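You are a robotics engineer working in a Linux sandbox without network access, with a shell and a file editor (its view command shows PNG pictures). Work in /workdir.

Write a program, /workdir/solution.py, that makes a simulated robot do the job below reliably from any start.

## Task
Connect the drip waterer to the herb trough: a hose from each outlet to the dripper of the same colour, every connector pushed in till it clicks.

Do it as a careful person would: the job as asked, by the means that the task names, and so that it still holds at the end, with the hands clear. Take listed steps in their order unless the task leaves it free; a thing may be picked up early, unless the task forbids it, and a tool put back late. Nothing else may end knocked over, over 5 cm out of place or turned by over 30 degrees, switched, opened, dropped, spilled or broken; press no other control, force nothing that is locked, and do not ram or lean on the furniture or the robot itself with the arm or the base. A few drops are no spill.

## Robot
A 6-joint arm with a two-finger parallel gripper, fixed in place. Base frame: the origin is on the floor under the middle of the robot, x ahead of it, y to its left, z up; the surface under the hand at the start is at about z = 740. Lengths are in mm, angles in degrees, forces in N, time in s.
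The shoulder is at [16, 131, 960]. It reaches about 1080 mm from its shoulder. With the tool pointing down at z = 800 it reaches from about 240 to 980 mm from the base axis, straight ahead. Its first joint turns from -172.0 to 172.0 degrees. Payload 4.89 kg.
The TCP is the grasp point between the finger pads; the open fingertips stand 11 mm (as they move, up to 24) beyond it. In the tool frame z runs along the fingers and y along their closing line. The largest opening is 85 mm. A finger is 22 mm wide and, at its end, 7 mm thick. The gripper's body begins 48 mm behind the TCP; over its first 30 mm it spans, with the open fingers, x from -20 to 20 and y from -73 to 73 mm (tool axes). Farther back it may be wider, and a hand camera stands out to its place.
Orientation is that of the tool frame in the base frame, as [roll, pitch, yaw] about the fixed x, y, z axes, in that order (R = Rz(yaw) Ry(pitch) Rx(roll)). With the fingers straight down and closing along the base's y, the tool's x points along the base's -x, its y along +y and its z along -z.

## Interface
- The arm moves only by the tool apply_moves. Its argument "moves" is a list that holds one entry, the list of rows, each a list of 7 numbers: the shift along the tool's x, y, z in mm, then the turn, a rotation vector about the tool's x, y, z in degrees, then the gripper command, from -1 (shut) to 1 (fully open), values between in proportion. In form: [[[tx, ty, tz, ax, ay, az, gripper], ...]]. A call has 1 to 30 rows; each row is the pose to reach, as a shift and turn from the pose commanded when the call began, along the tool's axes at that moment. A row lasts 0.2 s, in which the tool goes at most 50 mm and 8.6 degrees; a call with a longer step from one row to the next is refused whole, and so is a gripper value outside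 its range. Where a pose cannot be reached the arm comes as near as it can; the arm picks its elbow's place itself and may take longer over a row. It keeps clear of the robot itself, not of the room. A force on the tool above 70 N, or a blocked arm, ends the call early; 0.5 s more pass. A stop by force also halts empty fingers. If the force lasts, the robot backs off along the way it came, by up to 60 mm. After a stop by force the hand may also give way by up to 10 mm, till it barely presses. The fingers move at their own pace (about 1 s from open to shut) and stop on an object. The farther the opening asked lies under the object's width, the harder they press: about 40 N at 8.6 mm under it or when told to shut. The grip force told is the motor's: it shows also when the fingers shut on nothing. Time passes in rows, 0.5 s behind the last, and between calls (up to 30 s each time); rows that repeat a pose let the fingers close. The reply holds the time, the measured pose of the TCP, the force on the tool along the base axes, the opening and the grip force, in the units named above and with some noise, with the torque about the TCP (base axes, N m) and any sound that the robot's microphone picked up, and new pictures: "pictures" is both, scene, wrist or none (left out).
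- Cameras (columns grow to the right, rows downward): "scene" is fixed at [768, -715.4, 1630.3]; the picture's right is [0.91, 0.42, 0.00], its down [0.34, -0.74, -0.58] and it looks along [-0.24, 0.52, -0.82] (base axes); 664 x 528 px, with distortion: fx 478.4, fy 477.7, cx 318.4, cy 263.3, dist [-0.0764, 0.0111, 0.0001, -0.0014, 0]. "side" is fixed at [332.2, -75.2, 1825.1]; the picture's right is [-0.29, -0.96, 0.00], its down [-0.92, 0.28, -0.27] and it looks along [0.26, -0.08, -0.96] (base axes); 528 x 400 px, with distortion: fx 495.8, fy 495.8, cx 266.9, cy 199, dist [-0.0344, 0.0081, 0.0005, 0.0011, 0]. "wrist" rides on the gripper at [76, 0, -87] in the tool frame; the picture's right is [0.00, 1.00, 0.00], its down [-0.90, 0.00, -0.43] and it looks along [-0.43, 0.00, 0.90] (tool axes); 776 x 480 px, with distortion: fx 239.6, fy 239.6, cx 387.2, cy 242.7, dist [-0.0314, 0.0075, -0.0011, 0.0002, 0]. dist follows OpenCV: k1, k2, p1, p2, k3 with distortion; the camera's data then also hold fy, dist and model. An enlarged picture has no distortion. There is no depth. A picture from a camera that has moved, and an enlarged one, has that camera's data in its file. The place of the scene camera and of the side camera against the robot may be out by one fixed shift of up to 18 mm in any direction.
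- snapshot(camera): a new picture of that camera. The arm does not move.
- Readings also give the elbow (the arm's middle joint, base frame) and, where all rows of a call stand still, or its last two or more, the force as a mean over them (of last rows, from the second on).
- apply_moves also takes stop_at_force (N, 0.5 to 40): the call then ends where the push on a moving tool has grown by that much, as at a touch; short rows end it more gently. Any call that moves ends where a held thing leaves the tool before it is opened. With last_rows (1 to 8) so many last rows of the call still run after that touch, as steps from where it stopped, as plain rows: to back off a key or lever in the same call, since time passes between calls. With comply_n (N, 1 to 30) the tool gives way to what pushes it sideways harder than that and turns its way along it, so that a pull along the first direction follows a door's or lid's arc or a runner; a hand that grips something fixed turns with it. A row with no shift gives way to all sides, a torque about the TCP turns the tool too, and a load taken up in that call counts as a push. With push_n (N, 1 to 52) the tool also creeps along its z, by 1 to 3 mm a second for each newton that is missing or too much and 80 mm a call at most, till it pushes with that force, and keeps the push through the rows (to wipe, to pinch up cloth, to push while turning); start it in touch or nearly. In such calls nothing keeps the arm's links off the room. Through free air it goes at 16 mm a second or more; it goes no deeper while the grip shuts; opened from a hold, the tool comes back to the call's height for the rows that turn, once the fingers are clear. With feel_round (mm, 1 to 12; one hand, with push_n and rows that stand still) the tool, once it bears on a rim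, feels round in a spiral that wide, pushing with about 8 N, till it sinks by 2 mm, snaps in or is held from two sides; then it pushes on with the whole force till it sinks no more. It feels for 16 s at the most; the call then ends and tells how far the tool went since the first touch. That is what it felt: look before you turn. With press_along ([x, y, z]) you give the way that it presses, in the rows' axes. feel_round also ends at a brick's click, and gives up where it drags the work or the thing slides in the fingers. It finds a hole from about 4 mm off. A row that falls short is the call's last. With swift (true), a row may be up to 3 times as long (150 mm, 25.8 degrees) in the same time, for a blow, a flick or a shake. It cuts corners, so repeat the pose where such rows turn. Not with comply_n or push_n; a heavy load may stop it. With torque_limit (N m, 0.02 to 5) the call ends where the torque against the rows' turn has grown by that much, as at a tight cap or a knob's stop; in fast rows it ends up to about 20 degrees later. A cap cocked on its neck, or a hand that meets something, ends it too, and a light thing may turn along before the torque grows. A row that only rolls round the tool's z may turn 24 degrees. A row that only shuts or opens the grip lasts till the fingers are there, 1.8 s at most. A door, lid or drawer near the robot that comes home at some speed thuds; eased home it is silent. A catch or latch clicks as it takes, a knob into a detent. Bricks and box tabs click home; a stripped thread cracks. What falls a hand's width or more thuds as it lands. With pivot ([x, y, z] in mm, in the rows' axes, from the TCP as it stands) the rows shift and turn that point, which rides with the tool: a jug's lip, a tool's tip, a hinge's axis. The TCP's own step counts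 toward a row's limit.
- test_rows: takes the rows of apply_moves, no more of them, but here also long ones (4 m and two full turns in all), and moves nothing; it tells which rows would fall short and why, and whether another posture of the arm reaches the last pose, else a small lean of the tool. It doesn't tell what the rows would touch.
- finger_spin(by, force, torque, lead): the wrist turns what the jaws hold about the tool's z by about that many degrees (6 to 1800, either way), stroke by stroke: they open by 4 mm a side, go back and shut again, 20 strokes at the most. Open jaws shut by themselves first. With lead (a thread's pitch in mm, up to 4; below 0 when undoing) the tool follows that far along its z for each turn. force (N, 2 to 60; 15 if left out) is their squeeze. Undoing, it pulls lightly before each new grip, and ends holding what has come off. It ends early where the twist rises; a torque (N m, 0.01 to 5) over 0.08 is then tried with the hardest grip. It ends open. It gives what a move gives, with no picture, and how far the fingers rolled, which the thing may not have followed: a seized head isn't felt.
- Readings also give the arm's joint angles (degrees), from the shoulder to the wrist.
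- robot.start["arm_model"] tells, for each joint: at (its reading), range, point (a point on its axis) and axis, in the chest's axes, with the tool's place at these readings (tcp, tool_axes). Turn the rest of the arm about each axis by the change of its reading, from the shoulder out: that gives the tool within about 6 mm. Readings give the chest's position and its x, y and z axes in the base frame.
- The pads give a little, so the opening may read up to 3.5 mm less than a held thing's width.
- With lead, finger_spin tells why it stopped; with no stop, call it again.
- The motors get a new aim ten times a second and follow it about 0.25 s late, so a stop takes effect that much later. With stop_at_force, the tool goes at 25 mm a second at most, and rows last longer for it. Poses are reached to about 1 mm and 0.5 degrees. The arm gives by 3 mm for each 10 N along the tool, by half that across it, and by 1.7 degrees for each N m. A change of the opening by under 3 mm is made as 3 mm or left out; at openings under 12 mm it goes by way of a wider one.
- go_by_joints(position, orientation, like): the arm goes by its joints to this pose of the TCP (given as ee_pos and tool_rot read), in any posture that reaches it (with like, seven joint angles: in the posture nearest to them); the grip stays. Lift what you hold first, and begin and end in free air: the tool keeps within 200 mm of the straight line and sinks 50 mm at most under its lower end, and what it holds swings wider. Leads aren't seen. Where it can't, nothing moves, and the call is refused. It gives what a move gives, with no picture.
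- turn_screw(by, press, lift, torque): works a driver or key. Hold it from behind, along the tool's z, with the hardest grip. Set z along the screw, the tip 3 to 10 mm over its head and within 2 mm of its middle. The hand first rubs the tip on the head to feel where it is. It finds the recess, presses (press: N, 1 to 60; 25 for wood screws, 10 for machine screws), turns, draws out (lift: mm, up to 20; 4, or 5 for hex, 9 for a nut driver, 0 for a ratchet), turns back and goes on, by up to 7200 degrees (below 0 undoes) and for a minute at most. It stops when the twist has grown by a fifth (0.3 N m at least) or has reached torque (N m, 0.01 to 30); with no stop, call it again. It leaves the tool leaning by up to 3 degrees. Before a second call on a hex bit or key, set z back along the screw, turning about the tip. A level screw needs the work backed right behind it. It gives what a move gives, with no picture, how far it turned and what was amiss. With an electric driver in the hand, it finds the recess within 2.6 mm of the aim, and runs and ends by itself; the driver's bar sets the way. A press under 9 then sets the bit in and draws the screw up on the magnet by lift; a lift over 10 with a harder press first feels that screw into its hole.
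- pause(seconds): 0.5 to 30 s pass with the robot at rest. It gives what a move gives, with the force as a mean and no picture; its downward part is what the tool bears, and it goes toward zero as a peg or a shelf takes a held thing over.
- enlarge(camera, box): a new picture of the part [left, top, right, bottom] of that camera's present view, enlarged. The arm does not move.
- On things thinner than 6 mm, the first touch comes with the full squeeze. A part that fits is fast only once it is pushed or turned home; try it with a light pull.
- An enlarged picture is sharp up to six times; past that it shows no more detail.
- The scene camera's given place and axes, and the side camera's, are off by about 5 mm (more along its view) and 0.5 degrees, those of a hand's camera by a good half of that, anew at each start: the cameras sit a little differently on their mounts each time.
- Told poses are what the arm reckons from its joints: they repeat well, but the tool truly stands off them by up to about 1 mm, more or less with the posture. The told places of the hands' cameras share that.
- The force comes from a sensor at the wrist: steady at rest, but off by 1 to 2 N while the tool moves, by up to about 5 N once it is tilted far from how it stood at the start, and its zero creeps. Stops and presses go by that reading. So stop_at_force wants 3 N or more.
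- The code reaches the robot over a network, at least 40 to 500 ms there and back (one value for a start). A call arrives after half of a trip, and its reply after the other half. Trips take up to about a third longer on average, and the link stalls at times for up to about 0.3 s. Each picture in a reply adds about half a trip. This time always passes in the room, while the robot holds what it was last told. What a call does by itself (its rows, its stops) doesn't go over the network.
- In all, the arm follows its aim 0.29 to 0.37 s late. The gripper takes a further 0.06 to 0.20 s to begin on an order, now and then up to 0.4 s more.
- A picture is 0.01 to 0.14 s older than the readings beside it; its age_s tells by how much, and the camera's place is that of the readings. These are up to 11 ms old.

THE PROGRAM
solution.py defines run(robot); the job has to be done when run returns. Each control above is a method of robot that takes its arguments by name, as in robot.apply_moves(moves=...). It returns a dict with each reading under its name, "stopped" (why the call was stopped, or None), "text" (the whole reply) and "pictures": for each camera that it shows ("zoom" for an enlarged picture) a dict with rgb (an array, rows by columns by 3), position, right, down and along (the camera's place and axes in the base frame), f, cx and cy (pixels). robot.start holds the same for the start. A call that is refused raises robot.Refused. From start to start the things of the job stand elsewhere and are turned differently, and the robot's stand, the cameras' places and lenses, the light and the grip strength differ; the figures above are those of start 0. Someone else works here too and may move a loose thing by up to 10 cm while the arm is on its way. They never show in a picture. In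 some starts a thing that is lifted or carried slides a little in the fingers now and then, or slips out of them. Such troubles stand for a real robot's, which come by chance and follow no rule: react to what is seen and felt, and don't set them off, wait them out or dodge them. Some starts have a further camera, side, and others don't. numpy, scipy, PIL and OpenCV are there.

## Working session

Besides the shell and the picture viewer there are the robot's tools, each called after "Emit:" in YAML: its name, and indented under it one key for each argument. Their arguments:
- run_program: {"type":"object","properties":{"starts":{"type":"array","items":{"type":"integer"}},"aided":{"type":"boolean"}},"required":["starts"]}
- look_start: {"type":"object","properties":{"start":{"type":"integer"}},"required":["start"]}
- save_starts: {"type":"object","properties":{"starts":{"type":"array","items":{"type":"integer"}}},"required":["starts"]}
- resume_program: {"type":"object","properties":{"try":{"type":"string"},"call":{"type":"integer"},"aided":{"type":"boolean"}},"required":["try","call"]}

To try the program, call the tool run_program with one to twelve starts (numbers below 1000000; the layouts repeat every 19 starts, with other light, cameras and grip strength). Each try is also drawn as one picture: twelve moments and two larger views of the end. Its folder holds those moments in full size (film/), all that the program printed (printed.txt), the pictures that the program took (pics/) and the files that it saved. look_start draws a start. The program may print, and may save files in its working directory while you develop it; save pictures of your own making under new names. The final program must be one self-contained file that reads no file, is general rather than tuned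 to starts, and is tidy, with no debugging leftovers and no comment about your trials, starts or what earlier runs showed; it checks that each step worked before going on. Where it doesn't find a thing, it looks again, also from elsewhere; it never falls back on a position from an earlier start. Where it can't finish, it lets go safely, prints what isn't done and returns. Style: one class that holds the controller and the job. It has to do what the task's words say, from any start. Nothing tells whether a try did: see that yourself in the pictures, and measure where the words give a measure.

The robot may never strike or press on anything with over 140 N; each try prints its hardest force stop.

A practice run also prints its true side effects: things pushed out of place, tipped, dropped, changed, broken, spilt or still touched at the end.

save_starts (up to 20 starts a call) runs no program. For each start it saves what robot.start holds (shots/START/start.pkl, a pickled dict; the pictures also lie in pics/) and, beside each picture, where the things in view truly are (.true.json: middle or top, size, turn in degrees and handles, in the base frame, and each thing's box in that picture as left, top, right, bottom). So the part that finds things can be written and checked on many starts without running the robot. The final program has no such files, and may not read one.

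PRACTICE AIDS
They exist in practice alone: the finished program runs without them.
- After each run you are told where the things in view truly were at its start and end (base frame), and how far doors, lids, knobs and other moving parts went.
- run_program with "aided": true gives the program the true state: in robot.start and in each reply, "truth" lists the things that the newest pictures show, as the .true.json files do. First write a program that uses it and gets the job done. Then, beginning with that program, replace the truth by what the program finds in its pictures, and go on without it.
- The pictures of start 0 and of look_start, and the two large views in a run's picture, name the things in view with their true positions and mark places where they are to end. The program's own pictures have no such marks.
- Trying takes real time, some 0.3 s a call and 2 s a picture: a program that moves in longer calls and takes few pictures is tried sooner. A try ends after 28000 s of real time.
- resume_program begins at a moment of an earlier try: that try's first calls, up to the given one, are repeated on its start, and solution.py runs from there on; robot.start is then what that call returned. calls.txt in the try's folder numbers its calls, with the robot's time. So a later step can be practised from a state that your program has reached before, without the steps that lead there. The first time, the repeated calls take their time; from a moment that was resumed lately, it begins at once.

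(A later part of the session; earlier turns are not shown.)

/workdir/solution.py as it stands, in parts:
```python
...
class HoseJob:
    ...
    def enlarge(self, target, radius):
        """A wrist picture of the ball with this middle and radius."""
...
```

Emit:
run_program:
  starts: [160,161,162,163,164,165,173,174,178,175,177,171]

```text
start 160: the program ran to its end; ended at 1480 s after 718 calls; force stops 0; side effects: none; picture: runs/028_start160/film.png
truly, at the start (base frame, mm): drip hose middle [326.0, 668.0, 754.0]; hose connector middle [232.0, 594.0, 757.0], turned -42.0 degrees; hose connector middle [262.0, 567.0, 757.0], turned -42.0 degrees; drip hose middle [386.0, 615.0, 754.0]; hose connector middle [291.0, 540.0, 757.0], turned -42.0 degrees; hose connector middle [321.0, 514.0, 757.0], turned -42.0 degrees; drip hose middle [445.0, 561.0, 754.0]; hose connector middle [351.0, 487.0, 757.0], turned -42.0 degrees; hose connector middle [380.0, 460.0, 757.0], turned -42.0 degrees; drip hose middle [789.0, 248.0, 754.0]; hose connector middle [695.0, 174.0, 757.0], turned -42.0 degrees; hose connector middle [724.0, 147.0, 757.0], turned -42.0 degrees; drip hose middle [856.0, 188.0, 754.0]; hose connector middle [761.0, 114.0, 757.0], turned -42.0 degrees; hose connector middle [791.0, 87.0, 757.0], turned -42.0 degrees
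truly, at the end (base frame, mm): drip hose middle [557.0, 453.0, 957.0]; hose connector middle [608.0, 510.0, 847.0], turned -124.0 degrees; hose connector middle [493.0, 399.0, 845.0], turned -47.0 degrees; drip hose middle [584.0, 450.0, 939.0]; hose connector middle [551.0, 345.0, 845.0], turned -28.0 degrees; hose connector middle [557.0, 557.0, 847.0], turned -45.0 degrees; drip hose middle [627.0, 340.0, 908.0]; hose connector middle [711.0, 416.0, 848.0], turned -116.0 degrees; hose connector middle [523.0, 372.0, 845.0], turned -83.0 degrees; drip hose middle [575.0, 395.0, 887.0]; hose connector middle [610.0, 292.0, 845.0], turned -39.0 degrees; hose connector middle [659.0, 463.0, 847.0], turned -46.0 degrees; drip hose middle [672.0, 351.0, 950.0]; hose connector middle [763.0, 369.0, 847.0], turned -47.0 degrees; hose connector middle [581.0, 318.0, 845.0], turned -75.0 degrees; herb trough middle [676.0, 481.0, 822.0], turned -42.0 degrees
The purple hose has clicked in at both ends.
The blue hose has clicked in at both ends.
The green hose has clicked in at both ends.
The yellow hose has clicked in at both ends.
The red hose has clicked in at both ends.

start 161: the program ran to its end; ended at 2496 s after 1126 calls; force stops 0; side effects: none; picture: runs/028_start161/film.png
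truly, at the start (base frame, mm): drip hose middle [642.0, -373.0, 754.0]; hose connector middle [581.0, -270.0, 757.0], turned -140.0 degrees; hose connector middle [551.0, -295.0, 757.0], turned -140.0 degrees; drip hose middle [581.0, -424.0, 754.0]; hose connector middle [520.0, -321.0, 757.0], turned -140.0 degrees; hose connector middle [490.0, -347.0, 757.0], turned -140.0 degrees; drip hose middle [520.0, -476.0, 754.0]; hose connector middle [459.0, -373.0, 757.0], turned -140.0 degrees; hose connector middle [429.0, -399.0, 757.0], turned -140.0 degrees; drip hose middle [165.0, -776.0, 754.0]; hose connector middle [104.0, -673.0, 757.0], turned -140.0 degrees; hose connector middle [74.0, -699.0, 757.0], turned -140.0 degrees; drip hose middle [96.0, -834.0, 754.0]; hose connector middle [35.0, -731.0, 757.0], turned -140.0 degrees; hose connector middle [5.0, -757.0, 757.0], turned -140.0 degrees; drip waterer middle [291.0, -554.0, 792.0], turned -140.0 degrees
truly, at the end (base frame, mm): drip hose middle [399.0, -572.0, 957.0]; hose connector middle [448.0, -631.0, 847.0], turned 159.0 degrees; hose connector middle [352.0, -503.0, 845.0], turned -151.0 degrees; drip hose middle [391.0, -607.0, 934.0]; hose connector middle [291.0, -555.0, 845.0], turned -133.0 degrees; hose connector middle [502.0, -587.0, 847.0], turned -150.0 degrees; drip hose middle [292.0, -643.0, 930.0]; hose connector middle [342.0, -722.0, 847.0], turned 161.0 degrees; hose connector middle [322.0, -530.0, 845.0], turned 175.0 degrees; drip hose middle [352.0, -603.0, 913.0]; hose connector middle [231.0, -606.0, 845.0], turned -143.0 degrees; hose connector middle [395.0, -677.0, 847.0], turned -155.0 degrees; drip hose middle [286.0, -671.0, 942.0]; hose connector middle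 [288.0, -767.0, 847.0], turned -119.0 degrees; hose connector middle [260.0, -580.0, 845.0], turned -109.0 degrees; drip waterer middle [291.0, -554.0, 792.0], turned -140.0 degrees
Blue hose: a connector is no longer where it was seen; looking again.
Blue hose: the fingers missed a connector; looking again.
Blue hose: a loose end had to be laid in a better place; looking again.
Blue hose: a loose end had to be laid in a better place; looking again.
Blue hose: a loose end had to be laid in a better place; looking again.
Blue hose: a loose end had to be laid in a better place; looking again.
The purple hose has clicked in at both ends.
The blue hose has clicked in at both ends.
The green hose has clicked in at both ends.
The yellow hose has clicked in at both ends.
The red hose has clicked in at both ends.

start 162: the program ran to its end; ended at 2845 s after 1363 calls; force stops 0; side effects: none; picture: runs/028_start162/film.png
truly, at the start (base frame, mm): drip hose middle [608.0, 222.0, 754.0]; hose connector middle [490.0, 239.0, 757.0], turned -89.0 degrees; hose connector middle [491.0, 199.0, 757.0], turned -89.0 degrees; drip hose middle [610.0, 142.0, 754.0]; hose connector middle [492.0, 159.0, 757.0], turned -89.0 degrees; hose connector middle [492.0, 119.0, 757.0], turned -89.0 degrees; drip hose middle [612.0, 62.0, 754.0]; hose connector middle [493.0, 79.0, 757.0], turned -89.0 degrees; hose connector middle [494.0, 39.0, 757.0], turned -89.0 degrees; drip hose middle [622.0, -403.0, 754.0]; hose connector middle [504.0, -386.0, 757.0], turned -89.0 degrees; hose connector middle [505.0, -426.0, 757.0], turned -89.0 degrees; drip hose middle [624.0, -493.0, 754.0]; hose connector middle [506.0, -476.0, 757.0], turned -89.0 degrees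; hose connector middle [507.0, -516.0, 757.0], turned -89.0 degrees; drip waterer middle [528.0, -165.0, 792.0], turned -89.0 degrees
truly, at the end (base frame, mm): drip hose middle [592.0, -86.0, 954.0]; hose connector middle [687.0, -92.0, 847.0], turned -111.0 degrees; hose connector middle [527.0, -94.0, 845.0], turned -94.0 degrees; drip hose middle [635.0, -125.0, 928.0]; hose connector middle [534.0, -173.0, 845.0], turned -71.0 degrees; hose connector middle [686.0, -22.0, 847.0], turned -122.0 degrees; drip hose middle [642.0, -131.0, 883.0]; hose connector middle [691.0, -232.0, 847.0], turned -154.0 degrees; hose connector middle [530.0, -133.0, 845.0], turned -123.0 degrees; drip hose middle [611.0, -148.0, 881.0]; hose connector middle [542.0, -251.0, 846.0], turned -94.0 degrees; hose connector middle [690.0, -163.0, 847.0], turned -100.0 degrees; drip hose middle [615.0, -262.0, 952.0]; hose connector middle [692.0, -302.0, 847.0], turned -90.0 degrees; hose connector middle [538.0, -213.0, 845.0], turned -120.0 degrees
Purple hose: a connector is no longer where it was seen; looking again.
Purple hose: a loose end had to be laid in a better place; looking again.
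Purple hose: a loose end had to be laid in a better place; looking again.
Purple hose: a loose end had to be laid in a better place; looking again.
Purple hose: a loose end had to be laid in a better place; looking again.
Purple hose: a loose end had to be laid in a better place; looking again.
Purple hose: a loose end had to be laid in a better place; looking again.
Purple hose: a loose end had to be laid in a better place; looking again.
Blue hose: a connector is no longer where it was seen; looking again.
The purple hose has clicked in at both ends.
The blue hose has clicked in at both ends.
The green hose has clicked in at both ends.
The yellow hose has clicked in at both ends.
The red hose has clicked in at both ends.

start 163: the program ran to its end; ended at 1480 s after 689 calls; force stops 0; side effects: none; picture: runs/028_start163/film.png
truly, at the start (base frame, mm): drip hose middle [806.0, 242.0, 754.0]; hose connector middle [688.0, 266.0, 757.0], turned -92.0 degrees; hose connector middle [687.0, 226.0, 757.0], turned -92.0 degrees; drip hose middle [803.0, 162.0, 754.0]; hose connector middle [685.0, 186.0, 757.0], turned -92.0 degrees; hose connector middle [684.0, 146.0, 757.0], turned -92.0 degrees; drip hose middle [800.0, 82.0, 754.0]; hose connector middle [683.0, 106.0, 757.0], turned -92.0 degrees; hose connector middle [681.0, 66.0, 757.0], turned -92.0 degrees; drip hose middle [783.0, -383.0, 754.0]; hose connector middle [666.0, -358.0, 757.0], turned -92.0 degrees; hose connector middle [664.0, -398.0, 757.0], turned -92.0 degrees; drip hose middle [780.0, -472.0, 754.0]; hose connector middle [663.0, -448.0, 757.0], turned -92.0 degrees; hose connector middle [661.0, -488.0, 757.0], turned -92.0 degrees; drip waterer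 middle [703.0, -139.0, 792.0], turned -92.0 degrees
truly, at the end (base frame, mm): drip hose middle [792.0, -71.0, 956.0]; hose connector middle [867.0, -75.0, 847.0], turned -154.0 degrees; hose connector middle [707.0, -60.0, 845.0], turned -91.0 degrees; drip hose middle [812.0, -98.0, 934.0]; hose connector middle [705.0, -140.0, 845.0], turned -48.0 degrees; hose connector middle [869.0, -5.0, 847.0], turned -105.0 degrees; drip hose middle [752.0, -210.0, 889.0]; hose connector middle [862.0, -215.0, 847.0], turned -153.0 degrees; hose connector middle [706.0, -100.0, 845.0], turned -138.0 degrees; drip hose middle [784.0, -123.0, 894.0]; hose connector middle [701.0, -219.0, 845.0], turned -102.0 degrees; hose connector middle [865.0, -145.0, 847.0], turned -111.0 degrees; drip hose middle [797.0, -207.0, 943.0]; hose connector middle [859.0, -284.0, 847.0], turned -92.0 degrees; hose connector middle [702.0, -180.0, 845.0], turned -118.0 degrees; herb trough middle [888.0, -146.0, 822.0], turned -92.0 degrees
The purple hose has clicked in at both ends.
The blue hose has clicked in at both ends.
The green hose has clicked in at both ends.
The yellow hose has clicked in at both ends.
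The red hose has clicked in at both ends.

start 164: the program ran to its end; ended at 1651 s after 721 calls; force stops 0; side effects: none; picture: runs/028_start164/film.png
truly, at the start (base frame, mm): drip hose middle [645.0, 482.0, 754.0]; hose connector middle [527.0, 500.0, 757.0], turned -89.0 degrees; hose connector middle [527.0, 460.0, 757.0], turned -89.0 degrees; drip hose middle [647.0, 402.0, 754.0]; hose connector middle [528.0, 420.0, 757.0], turned -89.0 degrees; hose connector middle [529.0, 380.0, 757.0], turned -89.0 degrees; drip hose middle [648.0, 322.0, 754.0]; hose connector middle [530.0, 340.0, 757.0], turned -89.0 degrees; hose connector middle [531.0, 300.0, 757.0], turned -89.0 degrees; drip hose middle [658.0, -142.0, 754.0]; hose connector middle [539.0, -125.0, 757.0], turned -89.0 degrees; hose connector middle [540.0, -165.0, 757.0], turned -89.0 degrees; drip hose middle [659.0, -232.0, 754.0]; hose connector middle [541.0, -215.0, 757.0], turned -89.0 degrees; hose connector middle [542.0, -255.0, 757.0], turned -89.0 degrees
truly, at the end (base frame, mm): drip hose middle [627.0, 117.0, 908.0]; hose connector middle [723.0, 168.0, 847.0], turned -151.0 degrees; hose connector middle [564.0, 175.0, 845.0], turned -91.0 degrees; drip hose middle [648.0, 165.0, 946.0]; hose connector middle [565.0, 96.0, 845.0], turned -47.0 degrees; hose connector middle [722.0, 238.0, 847.0], turned -88.0 degrees; drip hose middle [631.0, 35.0, 908.0]; hose connector middle [726.0, 29.0, 847.0], turned -153.0 degrees; hose connector middle [565.0, 136.0, 845.0], turned -121.0 degrees; drip hose middle [617.0, 79.0, 892.0]; hose connector middle [567.0, 16.0, 845.0], turned -89.0 degrees; hose connector middle [724.0, 99.0, 847.0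], turned -80.0 degrees; drip hose middle [657.0, 24.0, 948.0]; hose connector middle [728.0, -41.0, 847.0], turned -78.0 degrees; hose connector middle [566.0, 56.0, 845.0], turned -164.0 degrees; herb trough middle [749.0, 99.0, 822.0], turned -89.0 degrees
The red hose has clicked in at both ends.
The yellow hose has clicked in at both ends.
The green hose has clicked in at both ends.
The blue hose has clicked in at both ends.
The purple hose has clicked in at both ends.

start 165: the program ran to its end; ended at 1645 s after 684 calls; force stops 0; side effects: none; picture: runs/028_start165/film.png
truly, at the start (base frame, mm): drip hose middle [745.0, 153.0, 754.0]; hose connector middle [626.0, 164.0, 757.0], turned -86.0 degrees; hose connector middle [629.0, 124.0, 757.0], turned -86.0 degrees; drip hose middle [751.0, 74.0, 754.0]; hose connector middle [632.0, 84.0, 757.0], turned -86.0 degrees; hose connector middle [635.0, 44.0, 757.0], turned -86.0 degrees; drip hose middle [757.0, -6.0, 754.0]; hose connector middle [638.0, 5.0, 757.0], turned -86.0 degrees; hose connector middle [641.0, -35.0, 757.0], turned -86.0 degrees; drip hose middle [794.0, -470.0, 754.0]; hose connector middle [674.0, -459.0, 757.0], turned -86.0 degrees; hose connector middle [677.0, -499.0, 757.0], turned -86.0 degrees; drip hose middle [801.0, -560.0, 754.0]; hose connector middle [681.0, -549.0, 757.0], turned -86.0 degrees; hose connector middle [684.0, -589.0, 757.0], turned -86.0 degrees
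truly, at the end (base frame, mm): drip hose middle [765.0, -163.0, 957.0]; hose connector middle [842.0, -155.0, 847.0], turned -173.0 degrees; hose connector middle [681.0, -158.0, 845.0], turned -92.0 degrees; drip hose middle [779.0, -180.0, 942.0]; hose connector middle [687.0, -238.0, 845.0], turned -86.0 degrees; hose connector middle [836.0, -86.0, 847.0], turned -89.0 degrees; drip hose middle [782.0, -230.0, 936.0]; hose connector middle [852.0, -295.0, 847.0], turned -150.0 degrees; hose connector middle [685.0, -198.0, 845.0], turned 178.0 degrees; drip hose middle [761.0, -215.0, 915.0]; hose connector middle [693.0, -317.0, 845.0], turned -84.0 degrees; hose connector middle [847.0, -225.0, 847.0], turned -107.0 degrees; drip hose middle [783.0, -302.0, 946.0]; hose connector middle [858.0, -364.0, 847.0], turned -76.0 degrees; hose connector middle [690.0, -278.0, 845.0], turned -94.0 degrees; drip waterer middle [687.0, -238.0, 792.0], turned -86.0 degrees
The purple hose has clicked in at both ends, but was not seen all along.
The blue hose has clicked in at both ends.
The green hose has clicked in at both ends.
The yellow hose has clicked in at both ends.
The red hose has clicked in at both ends.

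start 173: the program ran to its end; ended at 7463 s after 4623 calls; force stops 0; side effects: none; picture: runs/028_start173/film.png
truly, at the start (base frame, mm): drip hose middle [671.0, -464.0, 754.0]; hose connector middle [608.0, -362.0, 757.0], turned -139.0 degrees; hose connector middle [578.0, -388.0, 757.0], turned -139.0 degrees; drip hose middle [611.0, -517.0, 754.0]; hose connector middle [548.0, -415.0, 757.0], turned -139.0 degrees; hose connector middle [518.0, -441.0, 757.0], turned -139.0 degrees; drip hose middle [551.0, -570.0, 754.0]; hose connector middle [488.0, -468.0, 757.0], turned -139.0 degrees; hose connector middle [458.0, -494.0, 757.0], turned -139.0 degrees; drip hose middle [202.0, -877.0, 754.0]; hose connector middle [139.0, -775.0, 757.0], turned -139.0 degrees; hose connector middle [109.0, -801.0, 757.0], turned -139.0 degrees; drip hose middle [135.0, -936.0, 754.0]; hose connector middle [71.0, -834.0, 757.0], turned -139.0 degrees; hose connector middle [41.0, -861.0, 757.0], turned -139.0 degrees; drip waterer middle [324.0, -652.0, 792.0], turned -139.0 degrees
truly, at the end (base frame, mm): drip hose middle [437.0, -668.0, 955.0]; hose connector middle [482.0, -726.0, 846.0], turned 167.0 degrees; hose connector middle [383.0, -600.0, 845.0], turned -147.0 degrees; drip hose middle [294.0, -780.0, 949.0]; hose connector middle [324.0, -865.0, 847.0], turned -153.0 degrees; hose connector middle [293.0, -679.0, 845.0], turned -142.0 degrees; drip hose middle [379.0, -715.0, 941.0]; hose connector middle [377.0, -818.0, 847.0], turned 163.0 degrees; hose connector middle [354.0, -627.0, 845.0], turned 130.0 degrees; drip hose middle [366.0, -684.0, 869.0]; hose connector middle [262.0, -705.0, 845.0], turned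 -149.0 degrees; hose connector middle [429.0, -771.0, 847.0], turned -151.0 degrees; drip hose middle [411.0, -906.0, 790.0]; hose connector middle [321.0, -918.0, 882.0], turned -100.0 degrees; hose connector middle [295.0, -972.0, 757.0], turned -69.0 degrees; drip waterer middle [323.0, -653.0, 792.0], turned -139.0 degrees
Blue hose: a connector slipped while it was pushed; looking again.
Blue hose: a socket is covered or no longer where it was seen; looking again.
Blue hose: a connector did not click in; looking again.
Blue hose: a loose end had to be laid in a better place; looking again.
Green hose: no loose end lies where it can be taken; looking again.
Green hose: no loose end lies where it can be taken; looking again.
Green hose: a loose end had to be laid in a better place; looking again.
Green hose: no loose end lies where it can be taken; looking again.
Green hose: a loose end had to be laid in a better place; looking again.
Green hose: no loose end lies where it can be taken; looking again.
Green hose: the fingers missed a hose; looking again.
Green hose: no loose end lies where it can be taken; looking again.
Green hose: a loose end had to be laid in a better place; looking again.
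Green hose: the fingers missed a hose; looking again.
Green hose: a loose end had to be laid in a better place; looking again.
Green hose: no loose hose was found; looking again.
Green hose: a loose end had to be laid in a better place; looking again.
Green hose: no loose hose was found; looking again.
The purple hose has clicked in at both ends, but was not seen all along.
The blue hose has clicked in at both ends.
Not done: the green outlet has no hose.
Not done: the green dripper has no hose.
The yellow hose has clicked in at both ends.
The red hose has clicked in at both ends.

start 174: the program ran to its end; ended at 1535 s after 700 calls; force stops 0; side effects: none; picture: runs/028_start174/film.png
truly, at the start (base frame, mm): drip hose middle [800.0, -109.0, 754.0]; hose connector middle [727.0, -14.0, 757.0], turned -133.0 degrees; hose connector middle [700.0, -43.0, 757.0], turned -133.0 degrees; drip hose middle [745.0, -167.0, 754.0]; hose connector middle [673.0, -72.0, 757.0], turned -133.0 degrees; hose connector middle [645.0, -101.0, 757.0], turned -133.0 degrees; drip hose middle [690.0, -226.0, 754.0]; hose connector middle [618.0, -130.0, 757.0], turned -133.0 degrees; hose connector middle [590.0, -159.0, 757.0], turned -133.0 degrees; drip hose middle [372.0, -564.0, 754.0]; hose connector middle [299.0, -469.0, 757.0], turned -133.0 degrees; hose connector middle [272.0, -498.0, 757.0], turned -133.0 degrees; drip hose middle [310.0, -630.0, 754.0]; hose connector middle [238.0, -535.0, 757.0], turned -133.0 degrees; hose connector middle [210.0, -564.0, 757.0], turned -133.0 degrees; drip waterer middle [472.0, -329.0, 792.0], turned -133.0 degrees
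truly, at the end (base frame, mm): drip hose middle [581.0, -337.0, 957.0]; hose connector middle [637.0, -389.0, 847.0], turned 149.0 degrees; hose connector middle [527.0, -272.0, 845.0], turned -137.0 degrees; drip hose middle [579.0, -359.0, 942.0]; hose connector middle [472.0, -330.0, 845.0], turned -138.0 degrees; hose connector middle [684.0, -338.0, 847.0], turned -134.0 degrees; drip hose middle [486.0, -416.0, 935.0]; hose connector middle [541.0, -490.0, 847.0], turned 161.0 degrees; hose connector middle [499.0, -302.0, 845.0], turned 168.0 degrees; drip hose middle [539.0, -368.0, 911.0]; hose connector middle [418.0, -388.0, 845.0], turned -146.0 degrees; hose connector middle [589.0, -440.0, 847.0], turned -158.0 degrees; drip hose middle [488.0, -442.0, 947.0]; hose connector middle [493.0, -541.0, 847.0], turned -124.0 degrees; hose connector middle [444.0, -359.0, 845.0], turned 154.0 degrees; herb trough middle [607.0, -456.0, 822.0], turned -133.0 degrees
The red hose has clicked in at both ends.
The yellow hose has clicked in at both ends.
The green hose has clicked in at both ends.
The blue hose has clicked in at both ends.
The purple hose has clicked in at both ends.

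start 178: the program ran to its end; ended at 2176 s after 1068 calls; force stops 0; side effects: none; picture: runs/028_start178/film.png
truly, at the start (base frame, mm): drip hose middle [483.0, 441.0, 754.0]; hose connector middle [365.0, 460.0, 757.0], turned -90.0 degrees; hose connector middle [365.0, 420.0, 757.0], turned -90.0 degrees; drip hose middle [483.0, 361.0, 754.0]; hose connector middle [365.0, 380.0, 757.0], turned -90.0 degrees; hose connector middle [365.0, 340.0, 757.0], turned -90.0 degrees; drip hose middle [484.0, 281.0, 754.0]; hose connector middle [365.0, 300.0, 757.0], turned -90.0 degrees; hose connector middle [366.0, 260.0, 757.0], turned -90.0 degrees; drip hose middle [486.0, -184.0, 754.0]; hose connector middle [367.0, -165.0, 757.0], turned -90.0 degrees; hose connector middle [367.0, -205.0, 757.0], turned -90.0 degrees; drip hose middle [486.0, -274.0, 754.0]; hose connector middle [368.0, -255.0, 757.0], turned -90.0 degrees; hose connector middle [368.0, -295.0, 757.0], turned -90.0 degrees; drip waterer middle [396.0, 55.0, 792.0], turned -90.0 degrees
truly, at the end (base frame, mm): drip hose middle [480.0, 126.0, 958.0]; hose connector middle [556.0, 126.0, 847.0], turned -157.0 degrees; hose connector middle [397.0, 135.0, 845.0], turned -133.0 degrees; drip hose middle [490.0, 113.0, 944.0]; hose connector middle [398.0, 55.0, 845.0], turned -15.0 degrees; hose connector middle [556.0, 196.0, 847.0], turned -88.0 degrees; drip hose middle [479.0, 31.0, 953.0]; hose connector middle [557.0, -13.0, 847.0], turned -153.0 degrees; hose connector middle [399.0, 95.0, 845.0], turned -167.0 degrees; drip hose middle [451.0, 71.0, 887.0]; hose connector middle [399.0, -25.0, 845.0], turned -36.0 degrees; hose connector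 middle [556.0, 57.0, 847.0], turned -92.0 degrees; drip hose middle [467.0, -57.0, 948.0]; hose connector middle [557.0, -84.0, 847.0], turned -91.0 degrees; hose connector middle [398.0, 14.0, 845.0], turned 179.0 degrees; drip waterer middle [398.0, 55.0, 792.0], turned -90.0 degrees
Purple hose: a connector did not click in; looking again.
Blue hose: a connector is no longer where it was seen; looking again.
Blue hose: a socket is covered or no longer where it was seen; looking again.
Blue hose: a socket is covered or no longer where it was seen; looking again.
The red hose has clicked in at both ends.
The yellow hose has clicked in at both ends.
The green hose has clicked in at both ends.
The blue hose has clicked in at both ends.
The purple hose has clicked in at both ends.

start 175: the program ran to its end; ended at 1564 s after 690 calls; force stops 0; side effects: none; picture: runs/028_start175/film.png
truly, at the start (base frame, mm): drip hose middle [496.0, 540.0, 754.0]; hose connector middle [395.0, 475.0, 757.0], turned -48.0 degrees; hose connector middle [421.0, 446.0, 757.0], turned -48.0 degrees; drip hose middle [549.0, 480.0, 754.0]; hose connector middle [448.0, 416.0, 757.0], turned -48.0 degrees; hose connector middle [475.0, 386.0, 757.0], turned -48.0 degrees; drip hose middle [603.0, 421.0, 754.0]; hose connector middle [502.0, 357.0, 757.0], turned -48.0 degrees; hose connector middle [529.0, 327.0, 757.0], turned -48.0 degrees; drip hose middle [914.0, 76.0, 754.0]; hose connector middle [813.0, 11.0, 757.0], turned -48.0 degrees; hose connector middle [840.0, -18.0, 757.0], turned -48.0 degrees; drip hose middle [975.0, 9.0, 754.0]; hose connector middle [874.0, -55.0, 757.0], turned -48.0 degrees; hose connector middle [900.0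, -85.0, 757.0], turned -48.0 degrees; drip waterer middle [688.0, 195.0, 792.0], turned -48.0 degrees
truly, at the end (base frame, mm): drip hose middle [701.0, 306.0, 956.0]; hose connector middle [761.0, 355.0, 847.0], turned -111.0 degrees; hose connector middle [636.0, 254.0, 845.0], turned -47.0 degrees; drip hose middle [717.0, 299.0, 945.0]; hose connector middle [689.0, 195.0, 845.0], turned -4.0 degrees; hose connector middle [714.0, 406.0, 847.0], turned -57.0 degrees; drip hose middle [763.0, 232.0, 943.0]; hose connector middle [854.0, 251.0, 847.0], turned -108.0 degrees; hose connector middle [663.0, 225.0, 845.0], turned -126.0 degrees; drip hose middle [735.0, 255.0, 922.0]; hose connector middle [742.0, 136.0, 845.0], turned -57.0 degrees; hose connector middle [808.0, 302.0, 847.0], turned -54.0 degrees; drip hose middle [806.0, 194.0, 949.0]; hose connector middle [901.0, 199.0, 847.0], turned -46.0 degrees; hose connector middle [716.0, 165.0, 845.0], turned -56.0 degrees; drip waterer middle [689.0, 195.0, 792.0], turned -48.0 degrees
The red hose has clicked in at both ends.
The yellow hose has clicked in at both ends.
The green hose has clicked in at both ends.
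The blue hose has clicked in at both ends.
The purple hose has clicked in at both ends.

start 177: the program ran to its end; ended at 1545 s after 677 calls; force stops 0; side effects: none; picture: runs/028_start177/film.png
truly, at the start (base frame, mm): drip hose middle [611.0, 348.0, 754.0]; hose connector middle [492.0, 362.0, 757.0], turned -87.0 degrees; hose connector middle [494.0, 322.0, 757.0], turned -88.0 degrees; drip hose middle [614.0, 268.0, 754.0]; hose connector middle [495.0, 282.0, 757.0], turned -87.0 degrees; hose connector middle [497.0, 242.0, 757.0], turned -88.0 degrees; drip hose middle [618.0, 188.0, 754.0]; hose connector middle [499.0, 203.0, 757.0], turned -87.0 degrees; hose connector middle [501.0, 163.0, 757.0], turned -88.0 degrees; drip hose middle [638.0, -277.0, 754.0]; hose connector middle [519.0, -262.0, 757.0], turned -87.0 degrees; hose connector middle [521.0, -302.0, 757.0], turned -88.0 degrees; drip hose middle [642.0, -367.0, 754.0]; hose connector middle [523.0, -352.0, 757.0], turned -87.0 degrees; hose connector middle [525.0, -392.0, 757.0], turned -88.0 degrees
truly, at the end (base frame, mm): drip hose middle [620.0, 36.0, 956.0]; hose connector middle [697.0, 36.0, 847.0], turned -148.0 degrees; hose connector middle [536.0, 38.0, 845.0], turned -90.0 degrees; drip hose middle [636.0, 12.0, 940.0]; hose connector middle [540.0, -41.0, 845.0], turned -70.0 degrees; hose connector middle [694.0, 105.0, 847.0], turned -91.0 degrees; drip hose middle [622.0, -67.0, 950.0]; hose connector middle [703.0, -104.0, 847.0], turned -152.0 degrees; hose connector middle [538.0, -2.0, 845.0], turned -137.0 degrees; drip hose middle [619.0, -69.0, 952.0]; hose connector middle [543.0, -121.0, 845.0], turned -101.0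 degrees; hose connector middle [700.0, -34.0, 847.0], turned 48.0 degrees; drip hose middle [626.0, -124.0, 951.0]; hose connector middle [706.0, -174.0, 847.0], turned -92.0 degrees; hose connector middle [541.0, -82.0, 845.0], turned -109.0 degrees; herb trough middle [724.0, -33.0, 822.0], turned -88.0 degrees
The red hose has clicked in at both ends.
The yellow hose has clicked in at both ends.
The green hose has clicked in at both ends, but was not seen all along.
The blue hose has clicked in at both ends.
The purple hose has clicked in at both ends.

start 171: the program ran to its end; ended at 1508 s after 671 calls; force stops 0; side effects: none; picture: runs/028_start171/film.png
truly, at the start (base frame, mm): drip hose middle [630.0, 144.0, 754.0]; hose connector middle [511.0, 161.0, 757.0], turned -88.0 degrees; hose connector middle [513.0, 121.0, 757.0], turned -88.0 degrees; drip hose middle [632.0, 64.0, 754.0]; hose connector middle [514.0, 81.0, 757.0], turned -88.0 degrees; hose connector middle [515.0, 41.0, 757.0], turned -88.0 degrees; drip hose middle [634.0, -16.0, 754.0]; hose connector middle [516.0, 1.0, 757.0], turned -88.0 degrees; hose connector middle [517.0, -39.0, 757.0], turned -88.0 degrees; drip hose middle [647.0, -481.0, 754.0]; hose connector middle [528.0, -464.0, 757.0], turned -88.0 degrees; hose connector middle [530.0, -504.0, 757.0], turned -88.0 degrees; drip hose middle [650.0, -571.0, 754.0]; hose connector middle [531.0, -554.0, 757.0], turned -88.0 degrees; hose connector middle [532.0, -594.0, 757.0], turned -88.0 degrees
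truly, at the end (base frame, mm): drip hose middle [633.0, -172.0, 957.0]; hose connector middle [711.0, -169.0, 847.0], turned -163.0 degrees; hose connector middle [551.0, -164.0, 845.0], turned -90.0 degrees; drip hose middle [651.0, -196.0, 938.0]; hose connector middle [552.0, -244.0, 845.0], turned -87.0 degrees; hose connector middle [709.0, -100.0, 847.0], turned -89.0 degrees; drip hose middle [626.0, -292.0, 938.0]; hose connector middle [715.0, -309.0, 847.0], turned -152.0 degrees; hose connector middle [552.0, -205.0, 845.0], turned -147.0 degrees; drip hose middle [625.0, -228.0, 917.0]; hose connector middle [555.0, -324.0, 845.0], turned -101.0 degrees; hose connector middle [713.0, -240.0, 847.0], turned -79.0 degrees; drip hose middle [645.0, -310.0, 946.0]; hose connector middle [716.0, -379.0, 847.0], turned -90.0 degrees; hose connector middle [553.0, -284.0, 845.0], turned -102.0 degrees; herb trough middle [737.0, -239.0, 822.0], turned -88.0 degrees
The red hose has clicked in at both ends.
The yellow hose has clicked in at both ends.
The green hose has clicked in at both ends.
The blue hose has clicked in at both ends.
The purple hose has clicked in at both ends.
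```

```bash
cd /workdir; cmp solution.py dev/core.py && echo same; cmp solution.py dev/core_v11.py && echo same11; ls runs/028_start173; ls runs/028_start173/film; cat dev/ev.py; cat dev/pc.py; head -5 runs/028_start173/calls.txt | cut -c1-250
```

```text
same
same11
calls.txt
film
film.png
pics
printed.txt
solution.py
00_0s.png
01_108s.png
02_268s.png
03_712s.png
04_1215s.png
05_1844s.png
06_2519s.png
07_3476s.png
08_4273s.png
09_5253s.png
10_6136s.png
11_7463s.png
# ev.py run : lone enlarge calls (approach / held / socket looks)
import sys
c=[l.split() for l in open('/workdir/runs/'+sys.argv[1]+'/calls.txt')]
k=[x[3]=='enlarge' for x in c]+[False]
out=[];prev=None
for i,x in enumerate(c):
    if k[i] and not k[i-1]:
        kind='pair' if k[i+1] else 'one'
        gap=i-last if prev else 0
        if kind=='one' or gap>7 or prev=='one': out.append(f"{x[0]}{'' if kind=='one' else 'p'}:{float(x[1]):.0f}")
        prev=kind;last=i
print(' '.join(out))
# pc.py run cols call...   -> montage of the program's pictures at these calls
import sys,glob,cv2,numpy as np,os
run='/workdir/runs/'+sys.argv[1]; cols=int(sys.argv[2])
calls=[l.split() for l in open(run+'/calls.txt')]
E=[(int(c[0]),float(c[1])) for c in calls if c[3] in('enlarge','snapshot')]
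fs=sorted((f for f in glob.glob(run+'/pics/*.png') if not os.path.basename(f).startswith('000')),key=lambda f:int(os.path.basename(f).split('_')[0]))
assert len(fs)==len(E),(len(fs),len(E))
M={c:(f,t) for (c,t),f in zip(E,fs)}
w=1500//cols;h=int(w*.64);ims=[]
for c in map(int,sys.argv[3:]):
    c=min(M,key=lambda k:abs(k-c)); im=cv2.imread(M[c][0]); s=min(w/im.shape[1],h/im.shape[0]); im=cv2.resize(im,None,fx=s,fy=s,interpolation=cv2.INTER_AREA)
    o=np.zeros((h,w,3),np.uint8); o[:im.shape[0],:im.shape[1]]=im[:h,:w]; cv2.putText(o,f'#{c} {M[c][1]:.0f}s',(3,16),0,.55,(0,255,255),2); ims.append(o)
while len(ims)%cols: ims.append(ims[0]*0)
cv2.imwrite('/tmp/m.png',np.vstack([np.hstack(ims[i:i+cols]) for i in range(0,len(ims),cols)]))
1 1.9 s apply_moves
2 4.3 s apply_moves
3 5.4 s apply_moves
4 5.5 s enlarge
5 6.9 s apply_moves
```

View /workdir/runs/028_start173/film.png

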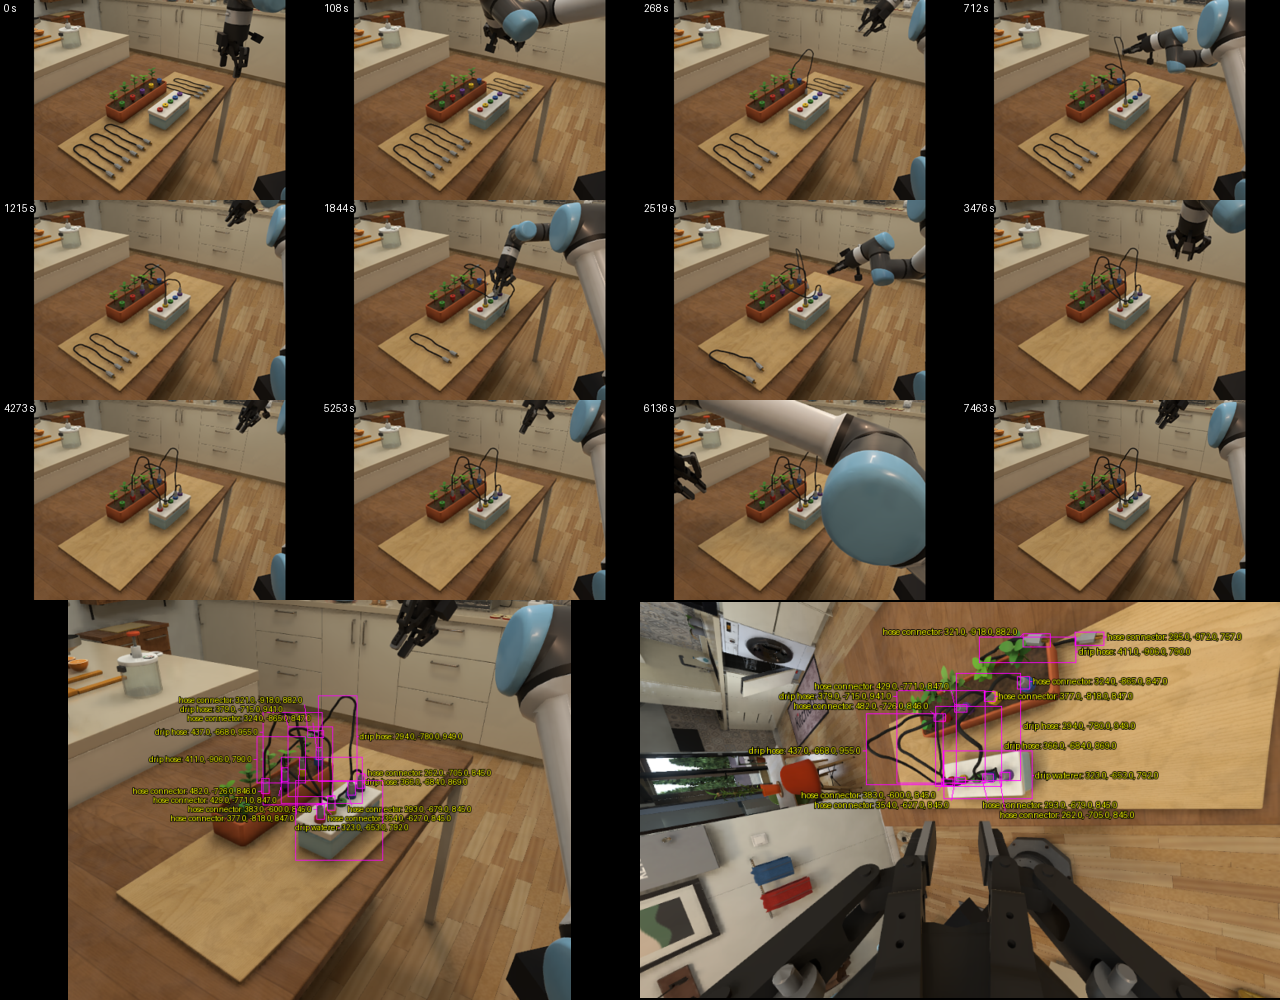

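```bash
cd /workdir; python3 dev/ev.py 028_start173 | cut -c1-1500; echo; python3 dev/ev.py 028_start178 | cut -c1-1200; echo;  python3 dev/ev.py 028_start162 | cut -c1-1200; echo; python3 dev/ev.py 028_start161 | cut -c1-1000; cat dev/resume.py
```

```text
4:6 8:11 12:16 16:24 20:30 24:36 28:41 32p:51 85:162 88:169 96p:189 117p:229 146:284 149:291 156p:310 176p:348 204:401 207:407 218p:434 237p:473 266:527 269:533 276p:562 300p:610 329:683 332:689 343p:721 366p:764 801:1340 804:1346 819:1390 838p:1462 1019:1729 1022:1735 1037p:1779 1047:1792 1103:1868 1157p:1994 1337:2281 1340:2287 1351p:2332 1372p:2372 1441p:2533 1546:2725 1549:2732 1555p:2755 1574p:2792 1604:2867 1607:2873 1617p:2904 1637p:2942 1666:2999 1669:3005 1675p:3023 1685:3035 1709p:3080 2256p:3897 2628p:4490 3000p:5087 3321p:5610 3459p:5833 3599p:6073 4172p:6885

4:6 8:11 12:19 16:25 20:32 24:36 28p:44 81:146 84:153 92p:176 111p:213 140:268 143:275 149p:294 167p:330 195:381 198:387 210p:418 219:429 252:477 279p:551 358:683 361:689 373p:726 390p:763 418:812 421:819 429p:846 448p:883 476:940 485p:968 564:1099 567:1105 578p:1137 597p:1175 625:1226 628:1233 636:1260 650p:1313 704:1403 707:1410 713:1434 725p:1483 778:1570 781:1577 791p:1608 810p:1648 838:1703 841:1709 854p:1744 873p:1782 901:1832 904:1839 908p:1854 927p:1892 955:1948 958:1954 969p:1986 988p:2024 1016:2077 1019:2084 1029p:2119 1047p:2155

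4:7 8:12 12:17 16:25 20:32 24:38 28:43 32p:51 86:166 89:173 97p:194 117p:234 146:298 149:304 153p:322 172p:360 201:427 204:433 215p:461 234p:500 263:563 271p:576 339p:724 408p:870 477p:1017 548p:1162 616p:1299 683p:1428 747p:1548 850:1713 853:1720 859p:1748 879p:1788 907:1850 915p:1864 996:2013 999:2020 1010p:2052 1030p:2092 1060:2151 1063:2158 1070p:2184 1090p:2225 1119:2294 1122:2300 1133p:2334 1152p:2373 1181:2435 1184:2441 1189p:2462 1219p:2537 1247:2602 1250:2609 1262p:2643 1282p:2682 1310:2737 1313:2744 1322p:2778 1342p:2818

4:6 8:12 12:19 16:27 20:34 24:40 28:46 32p:56 85:171 88:178 96p:200 116p:241 145:299 148:306 152p:323 172p:364 200:428 203:434 214p:464 234p:505 263:564 266:570 273p:600 293p:641 321:718 329p:732 408:893 419p:930 497:1090 500:1097 511p:1131 531p:1176 574p:1285 643p:1432 711p:1567 777p:1706 830:1809 833:1816 839p:1843 859p:1885 888:1955 891:1962 902p:1996 921p:2036 950:2096 953:2103 960p:2126 983p:2173 1013:2248 1016:2255 1027p:2287 1047p:2328 1075:2387 1078:2394 1085p:2427 1105p:2468

# ======================= resume (development only)
import glob
class Resumed(Dev):
    def plug(s, *a):
        super().plug(*a); s.more -= 1
        if not s.more: s.inspect(); raise KeyboardInterrupt
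def run(robot):
    best = None
    for f in RESUME:
        d, kw = pickle.load(open(glob.glob('/workdir/runs/' + f + '*.pkl')[0], 'rb'))
        e = np.linalg.norm(d['pose'][0] - robot.start['ee_pos'])
        if best is None or e < best[0]: best = e, d, f
    job = Resumed.__new__(Resumed); vars(job).update(best[1]); job.robot = Spy(robot); job.balls = hand_balls(); job.drops = set(); job.cut = None; job.bad = 0; job.failed = []; job.spares = []; job.more = MORE
    job.read(robot.apply_moves(moves=[[[0, 0, 0, 0, 0, 0, job.opening / 42.5 - 1]]])); job.say('RESUME', best[2], best[0])
    try: job.connect_all()
    except KeyboardInterrupt: job.say('CAPPED')
    except Exception: say('CRASH', traceback.format_exc()); raise
    job.say('END', job.filled.sum(), job.joined.sum())
```

```bash
cd /workdir; sed -n '326,352p' runs/028_start173/calls.txt | cut -c1-60 | paste -sd' ' ; sed -n '388,412p' runs/028_start173/calls.txt | cut -c1-60 | paste -sd' '; python3 dev/pc.py 028_start173 4 329 332 343 344 366 367 371 375 379 383 387 391
```

```text
326 680.8 s apply_moves 327 681.7 s apply_moves 328 682.9 s apply_moves 329 683.0 s enlarge 330 686.9 s apply_moves 331 689.1 s apply_moves 332 689.2 s enlarge 333 695.4 s apply_moves 334 697.4 s apply_moves 335 699.4 s apply_moves 336 701.5 s apply_moves 337 711.9 s apply_moves 338 713.0 s apply_moves 339 714.4 s apply_moves 340 716.9 s apply_moves 341 719.4 s apply_moves 342 720.6 s apply_moves 343 720.7 s enlarge 344 720.9 s enlarge 345 723.9 s apply_moves 346 725.2 s apply_moves 347 726.5 s apply_moves 348 727.9 s apply_moves 349 729.2 s apply_moves 350 730.6 s apply_moves 351 731.9 s apply_moves 352 733.3 s apply_moves
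388 794.9 s enlarge 389 804.6 s apply_moves 390 806.9 s apply_moves 391 808.0 s apply_moves 392 808.1 s enlarge 393 808.4 s enlarge 394 809.4 s apply_moves 395 812.0 s apply_moves 396 813.1 s apply_moves 397 813.2 s enlarge 398 813.5 s enlarge 399 814.5 s apply_moves 400 818.7 s apply_moves 401 819.9 s apply_moves 402 820.0 s enlarge 403 820.2 s enlarge 404 821.3 s apply_moves 405 823.2 s apply_moves 406 824.4 s apply_moves 407 824.5 s enlarge 408 824.7 s enlarge 409 825.8 s apply_moves 410 827.9 s apply_moves 411 829.0 s apply_moves 412 829.1 s enlarge
```

View /tmp/m.png

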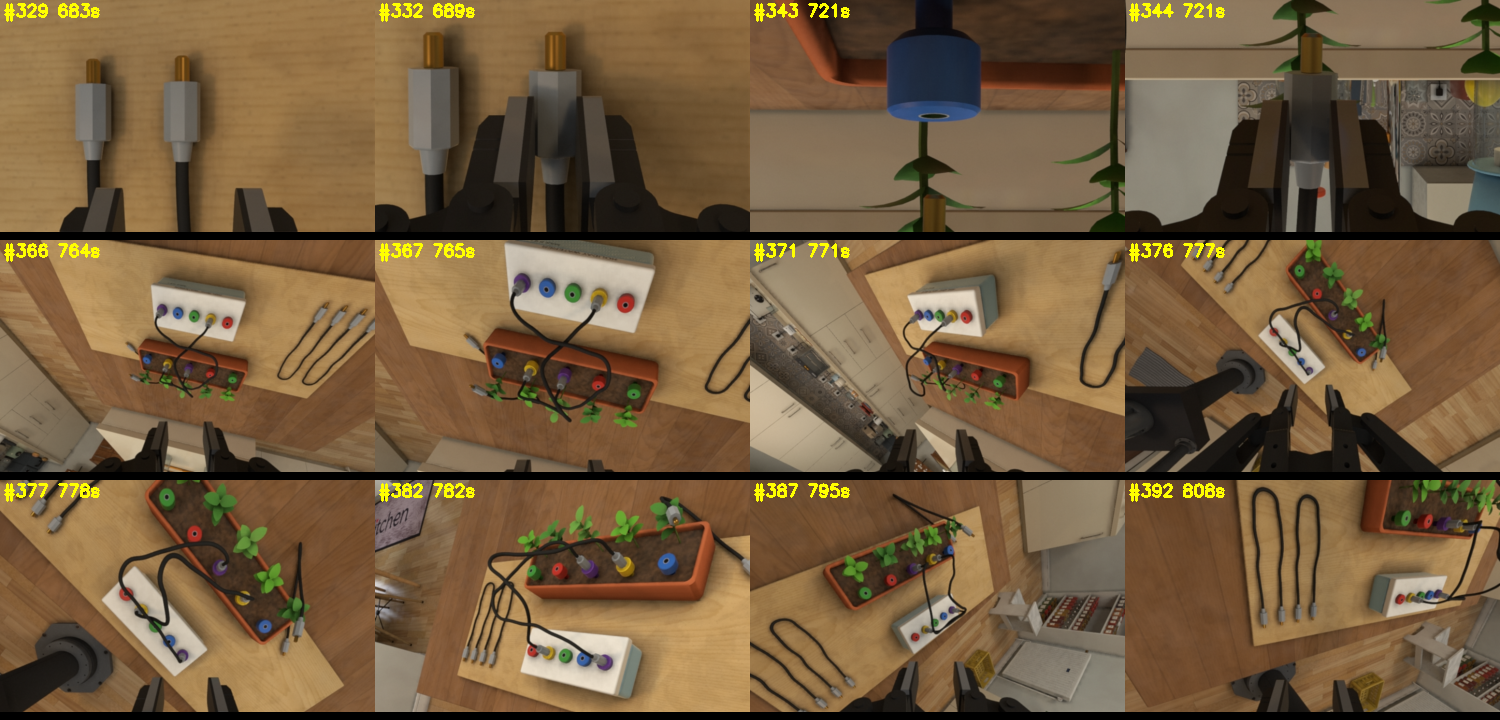

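```bash
cd /workdir; sed -n '344,366p' runs/028_start173/calls.txt | awk '{print $1":"$2}' | paste -sd' '; cat > /tmp/probe.py <<'E'
def run(robot):
    s = robot.start
    print(s["text"][:700])
    r = robot.enlarge(camera="wrist", box=[287, 150, 487, 290])
    p = s["ee_pos"]
    import numpy as np
    from scipy.spatial.transform import Rotation
    R = Rotation.from_euler("xyz", s["tool_rot"], degrees=True).as_matrix()
    for i in range(5):
        row = [*(np.array([0, 0, -2.2]) @ R), 0, 0, 0, -1]
        r = robot.apply_moves(moves=[[row] * 3])
        print(i, r["ee_pos"], r.get("mean force"), r["torque"], r["width"], r["stopped"], [l for l in r["text"].splitlines() if l.startswith("heard")])
        robot.enlarge(camera="wrist", box=[287, 150, 487, 290])
E
cp /tmp/probe.py solution.py
```

```text
344:720.9 345:723.9 346:725.2 347:726.5 348:727.9 349:729.2 350:730.6 351:731.9 352:733.3 353:734.6 354:736.0 355:737.4 356:738.8 357:740.7 358:741.9 359:743.8 360:749.5 361:756.3 362:760.2 363:761.2 364:763.2 365:764.3 366:764.4
```

```bash
cd /workdir; sed -i 's/range(5)/range(9)/' solution.py
```

```text
(no output)
```

Emit:
resume_program:
  try: "028_start173"
  call: 348

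```text
start 173: the program ran to its end; ended at 743 s after 19 calls; force stops 1, the hardest at 70 N; side effects: none; picture: runs/029_start173/film.png
truly, at the start (base frame, mm): drip hose middle [671.0, -464.0, 754.0]; hose connector middle [608.0, -362.0, 757.0], turned -139.0 degrees; hose connector middle [578.0, -388.0, 757.0], turned -139.0 degrees; drip hose middle [611.0, -517.0, 754.0]; hose connector middle [548.0, -415.0, 757.0], turned -139.0 degrees; hose connector middle [518.0, -441.0, 757.0], turned -139.0 degrees; drip hose middle [551.0, -570.0, 754.0]; hose connector middle [488.0, -468.0, 757.0], turned -139.0 degrees; hose connector middle [458.0, -494.0, 757.0], turned -139.0 degrees; drip hose middle [202.0, -877.0, 754.0]; hose connector middle [139.0, -775.0, 757.0], turned -139.0 degrees; hose connector middle [109.0, -801.0, 757.0], turned -139.0 degrees; drip hose middle [135.0, -936.0, 754.0]; hose connector middle [71.0, -834.0, 757.0], turned -139.0 degrees; hose connector middle [41.0, -861.0, 757.0], turned -139.0 degrees; drip waterer middle [324.0, -652.0, 792.0], turned -139.0 degrees
truly, at the end (base frame, mm): drip hose middle [671.0, -464.0, 754.0]; hose connector middle [608.0, -362.0, 757.0], turned -138.0 degrees; hose connector middle [578.0, -388.0, 757.0], turned -139.0 degrees; drip hose middle [611.0, -517.0, 754.0]; hose connector middle [548.0, -415.0, 757.0], turned -139.0 degrees; hose connector middle [518.0, -441.0, 757.0], turned -139.0 degrees; drip hose middle [382.0, -731.0, 934.0]; hose connector middle [385.0, -844.0, 847.0], turned 169.0 degrees; hose connector middle [354.0, -626.0, 845.0], turned 129.0 degrees; drip hose middle [384.0, -704.0, 916.0]; hose connector middle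 [264.0, -705.0, 845.0], turned -148.0 degrees; hose connector middle [433.0, -794.0, 847.0], turned -161.0 degrees; drip hose middle [404.0, -975.0, 787.0]; hose connector middle [344.0, -919.0, 891.0], turned -140.0 degrees; hose connector middle [267.0, -948.0, 757.0], turned -110.0 degrees; herb trough middle [451.0, -811.0, 822.0], turned -134.0 degrees
time: 727.9
ee_pos: [312.2, -854.9, 877.2]
tool_rot: [-178.9, 48.4, 136.4]
ft_force: [1.1, 0.2, 2.6]
mean force: [1.09, 0.15, 2.55]
torque: [-0.07, -0.12, -0.06]
width: 11.9
finger_force: 30.1
joint angles: [-90.8, 52.7, 0.0, 75.4, 166.3, 57.6, -35.2]
elbow: [62.1, -338.1, 1218.0]
joints allow a turn about the tool's z of: [210.0, -140.0]
chest position: [-0.0, 0.1, 960.1]
chest axes: [[1.0, 0.0, 0.0], [0.0, 1.0, -0.0001], [0.0, 0.0001, 1.0]]
0 [312.4, -855.1, 877.1] [0.71, 0.38, 5.87] [-0.11, -0.13, -0.09] 11.9 None []
1 [312.1, -854.9, 876.5] [2.2, 0.52, 9.19] [-0.16, -0.22, -0.1] 11.9 None []
2 [312.5, -855.3, 876.1] [1.91, -0.25, 12.41] [-0.22, -0.22, -0.09] 11.9 None []
3 [312.7, -855.4, 875.8] [3.2, -0.29, 14.57] [-0.21, -0.29, -0.08] 11.9 None []
4 [312.9, -855.7, 875.3] [3.45, -1.83, 17.84] [-0.27, -0.29, -0.08] 11.9 None []
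5 [312.9, -856.0, 875.0] [3.72, -3.04, 20.77] [-0.37, -0.38, -0.08] 11.6 None []
6 [313.4, -856.7, 874.3] [4.21, -3.51, 24.35] [-0.41, -0.45, -0.06] 11.6 None []
7 [312.5, -856.8, 873.3] [4.61, -3.88, 26.69] [-0.49, -0.49, -0.14] 11.2 None []
8 [313.3, -855.8, 868.1] [4.27, -3.17, 26.34] [-0.03, -0.05, -0.07] 0.0 stopped in row 3: the force on the tool passed its limit at 70 N (the readings are from after the stop); the commanded pose is now the measured one []
```

```bash
cd /workdir; cp dev/core_v11.py solution.py; ls runs | tail -2
```

```text
028_start178
029_start173
```

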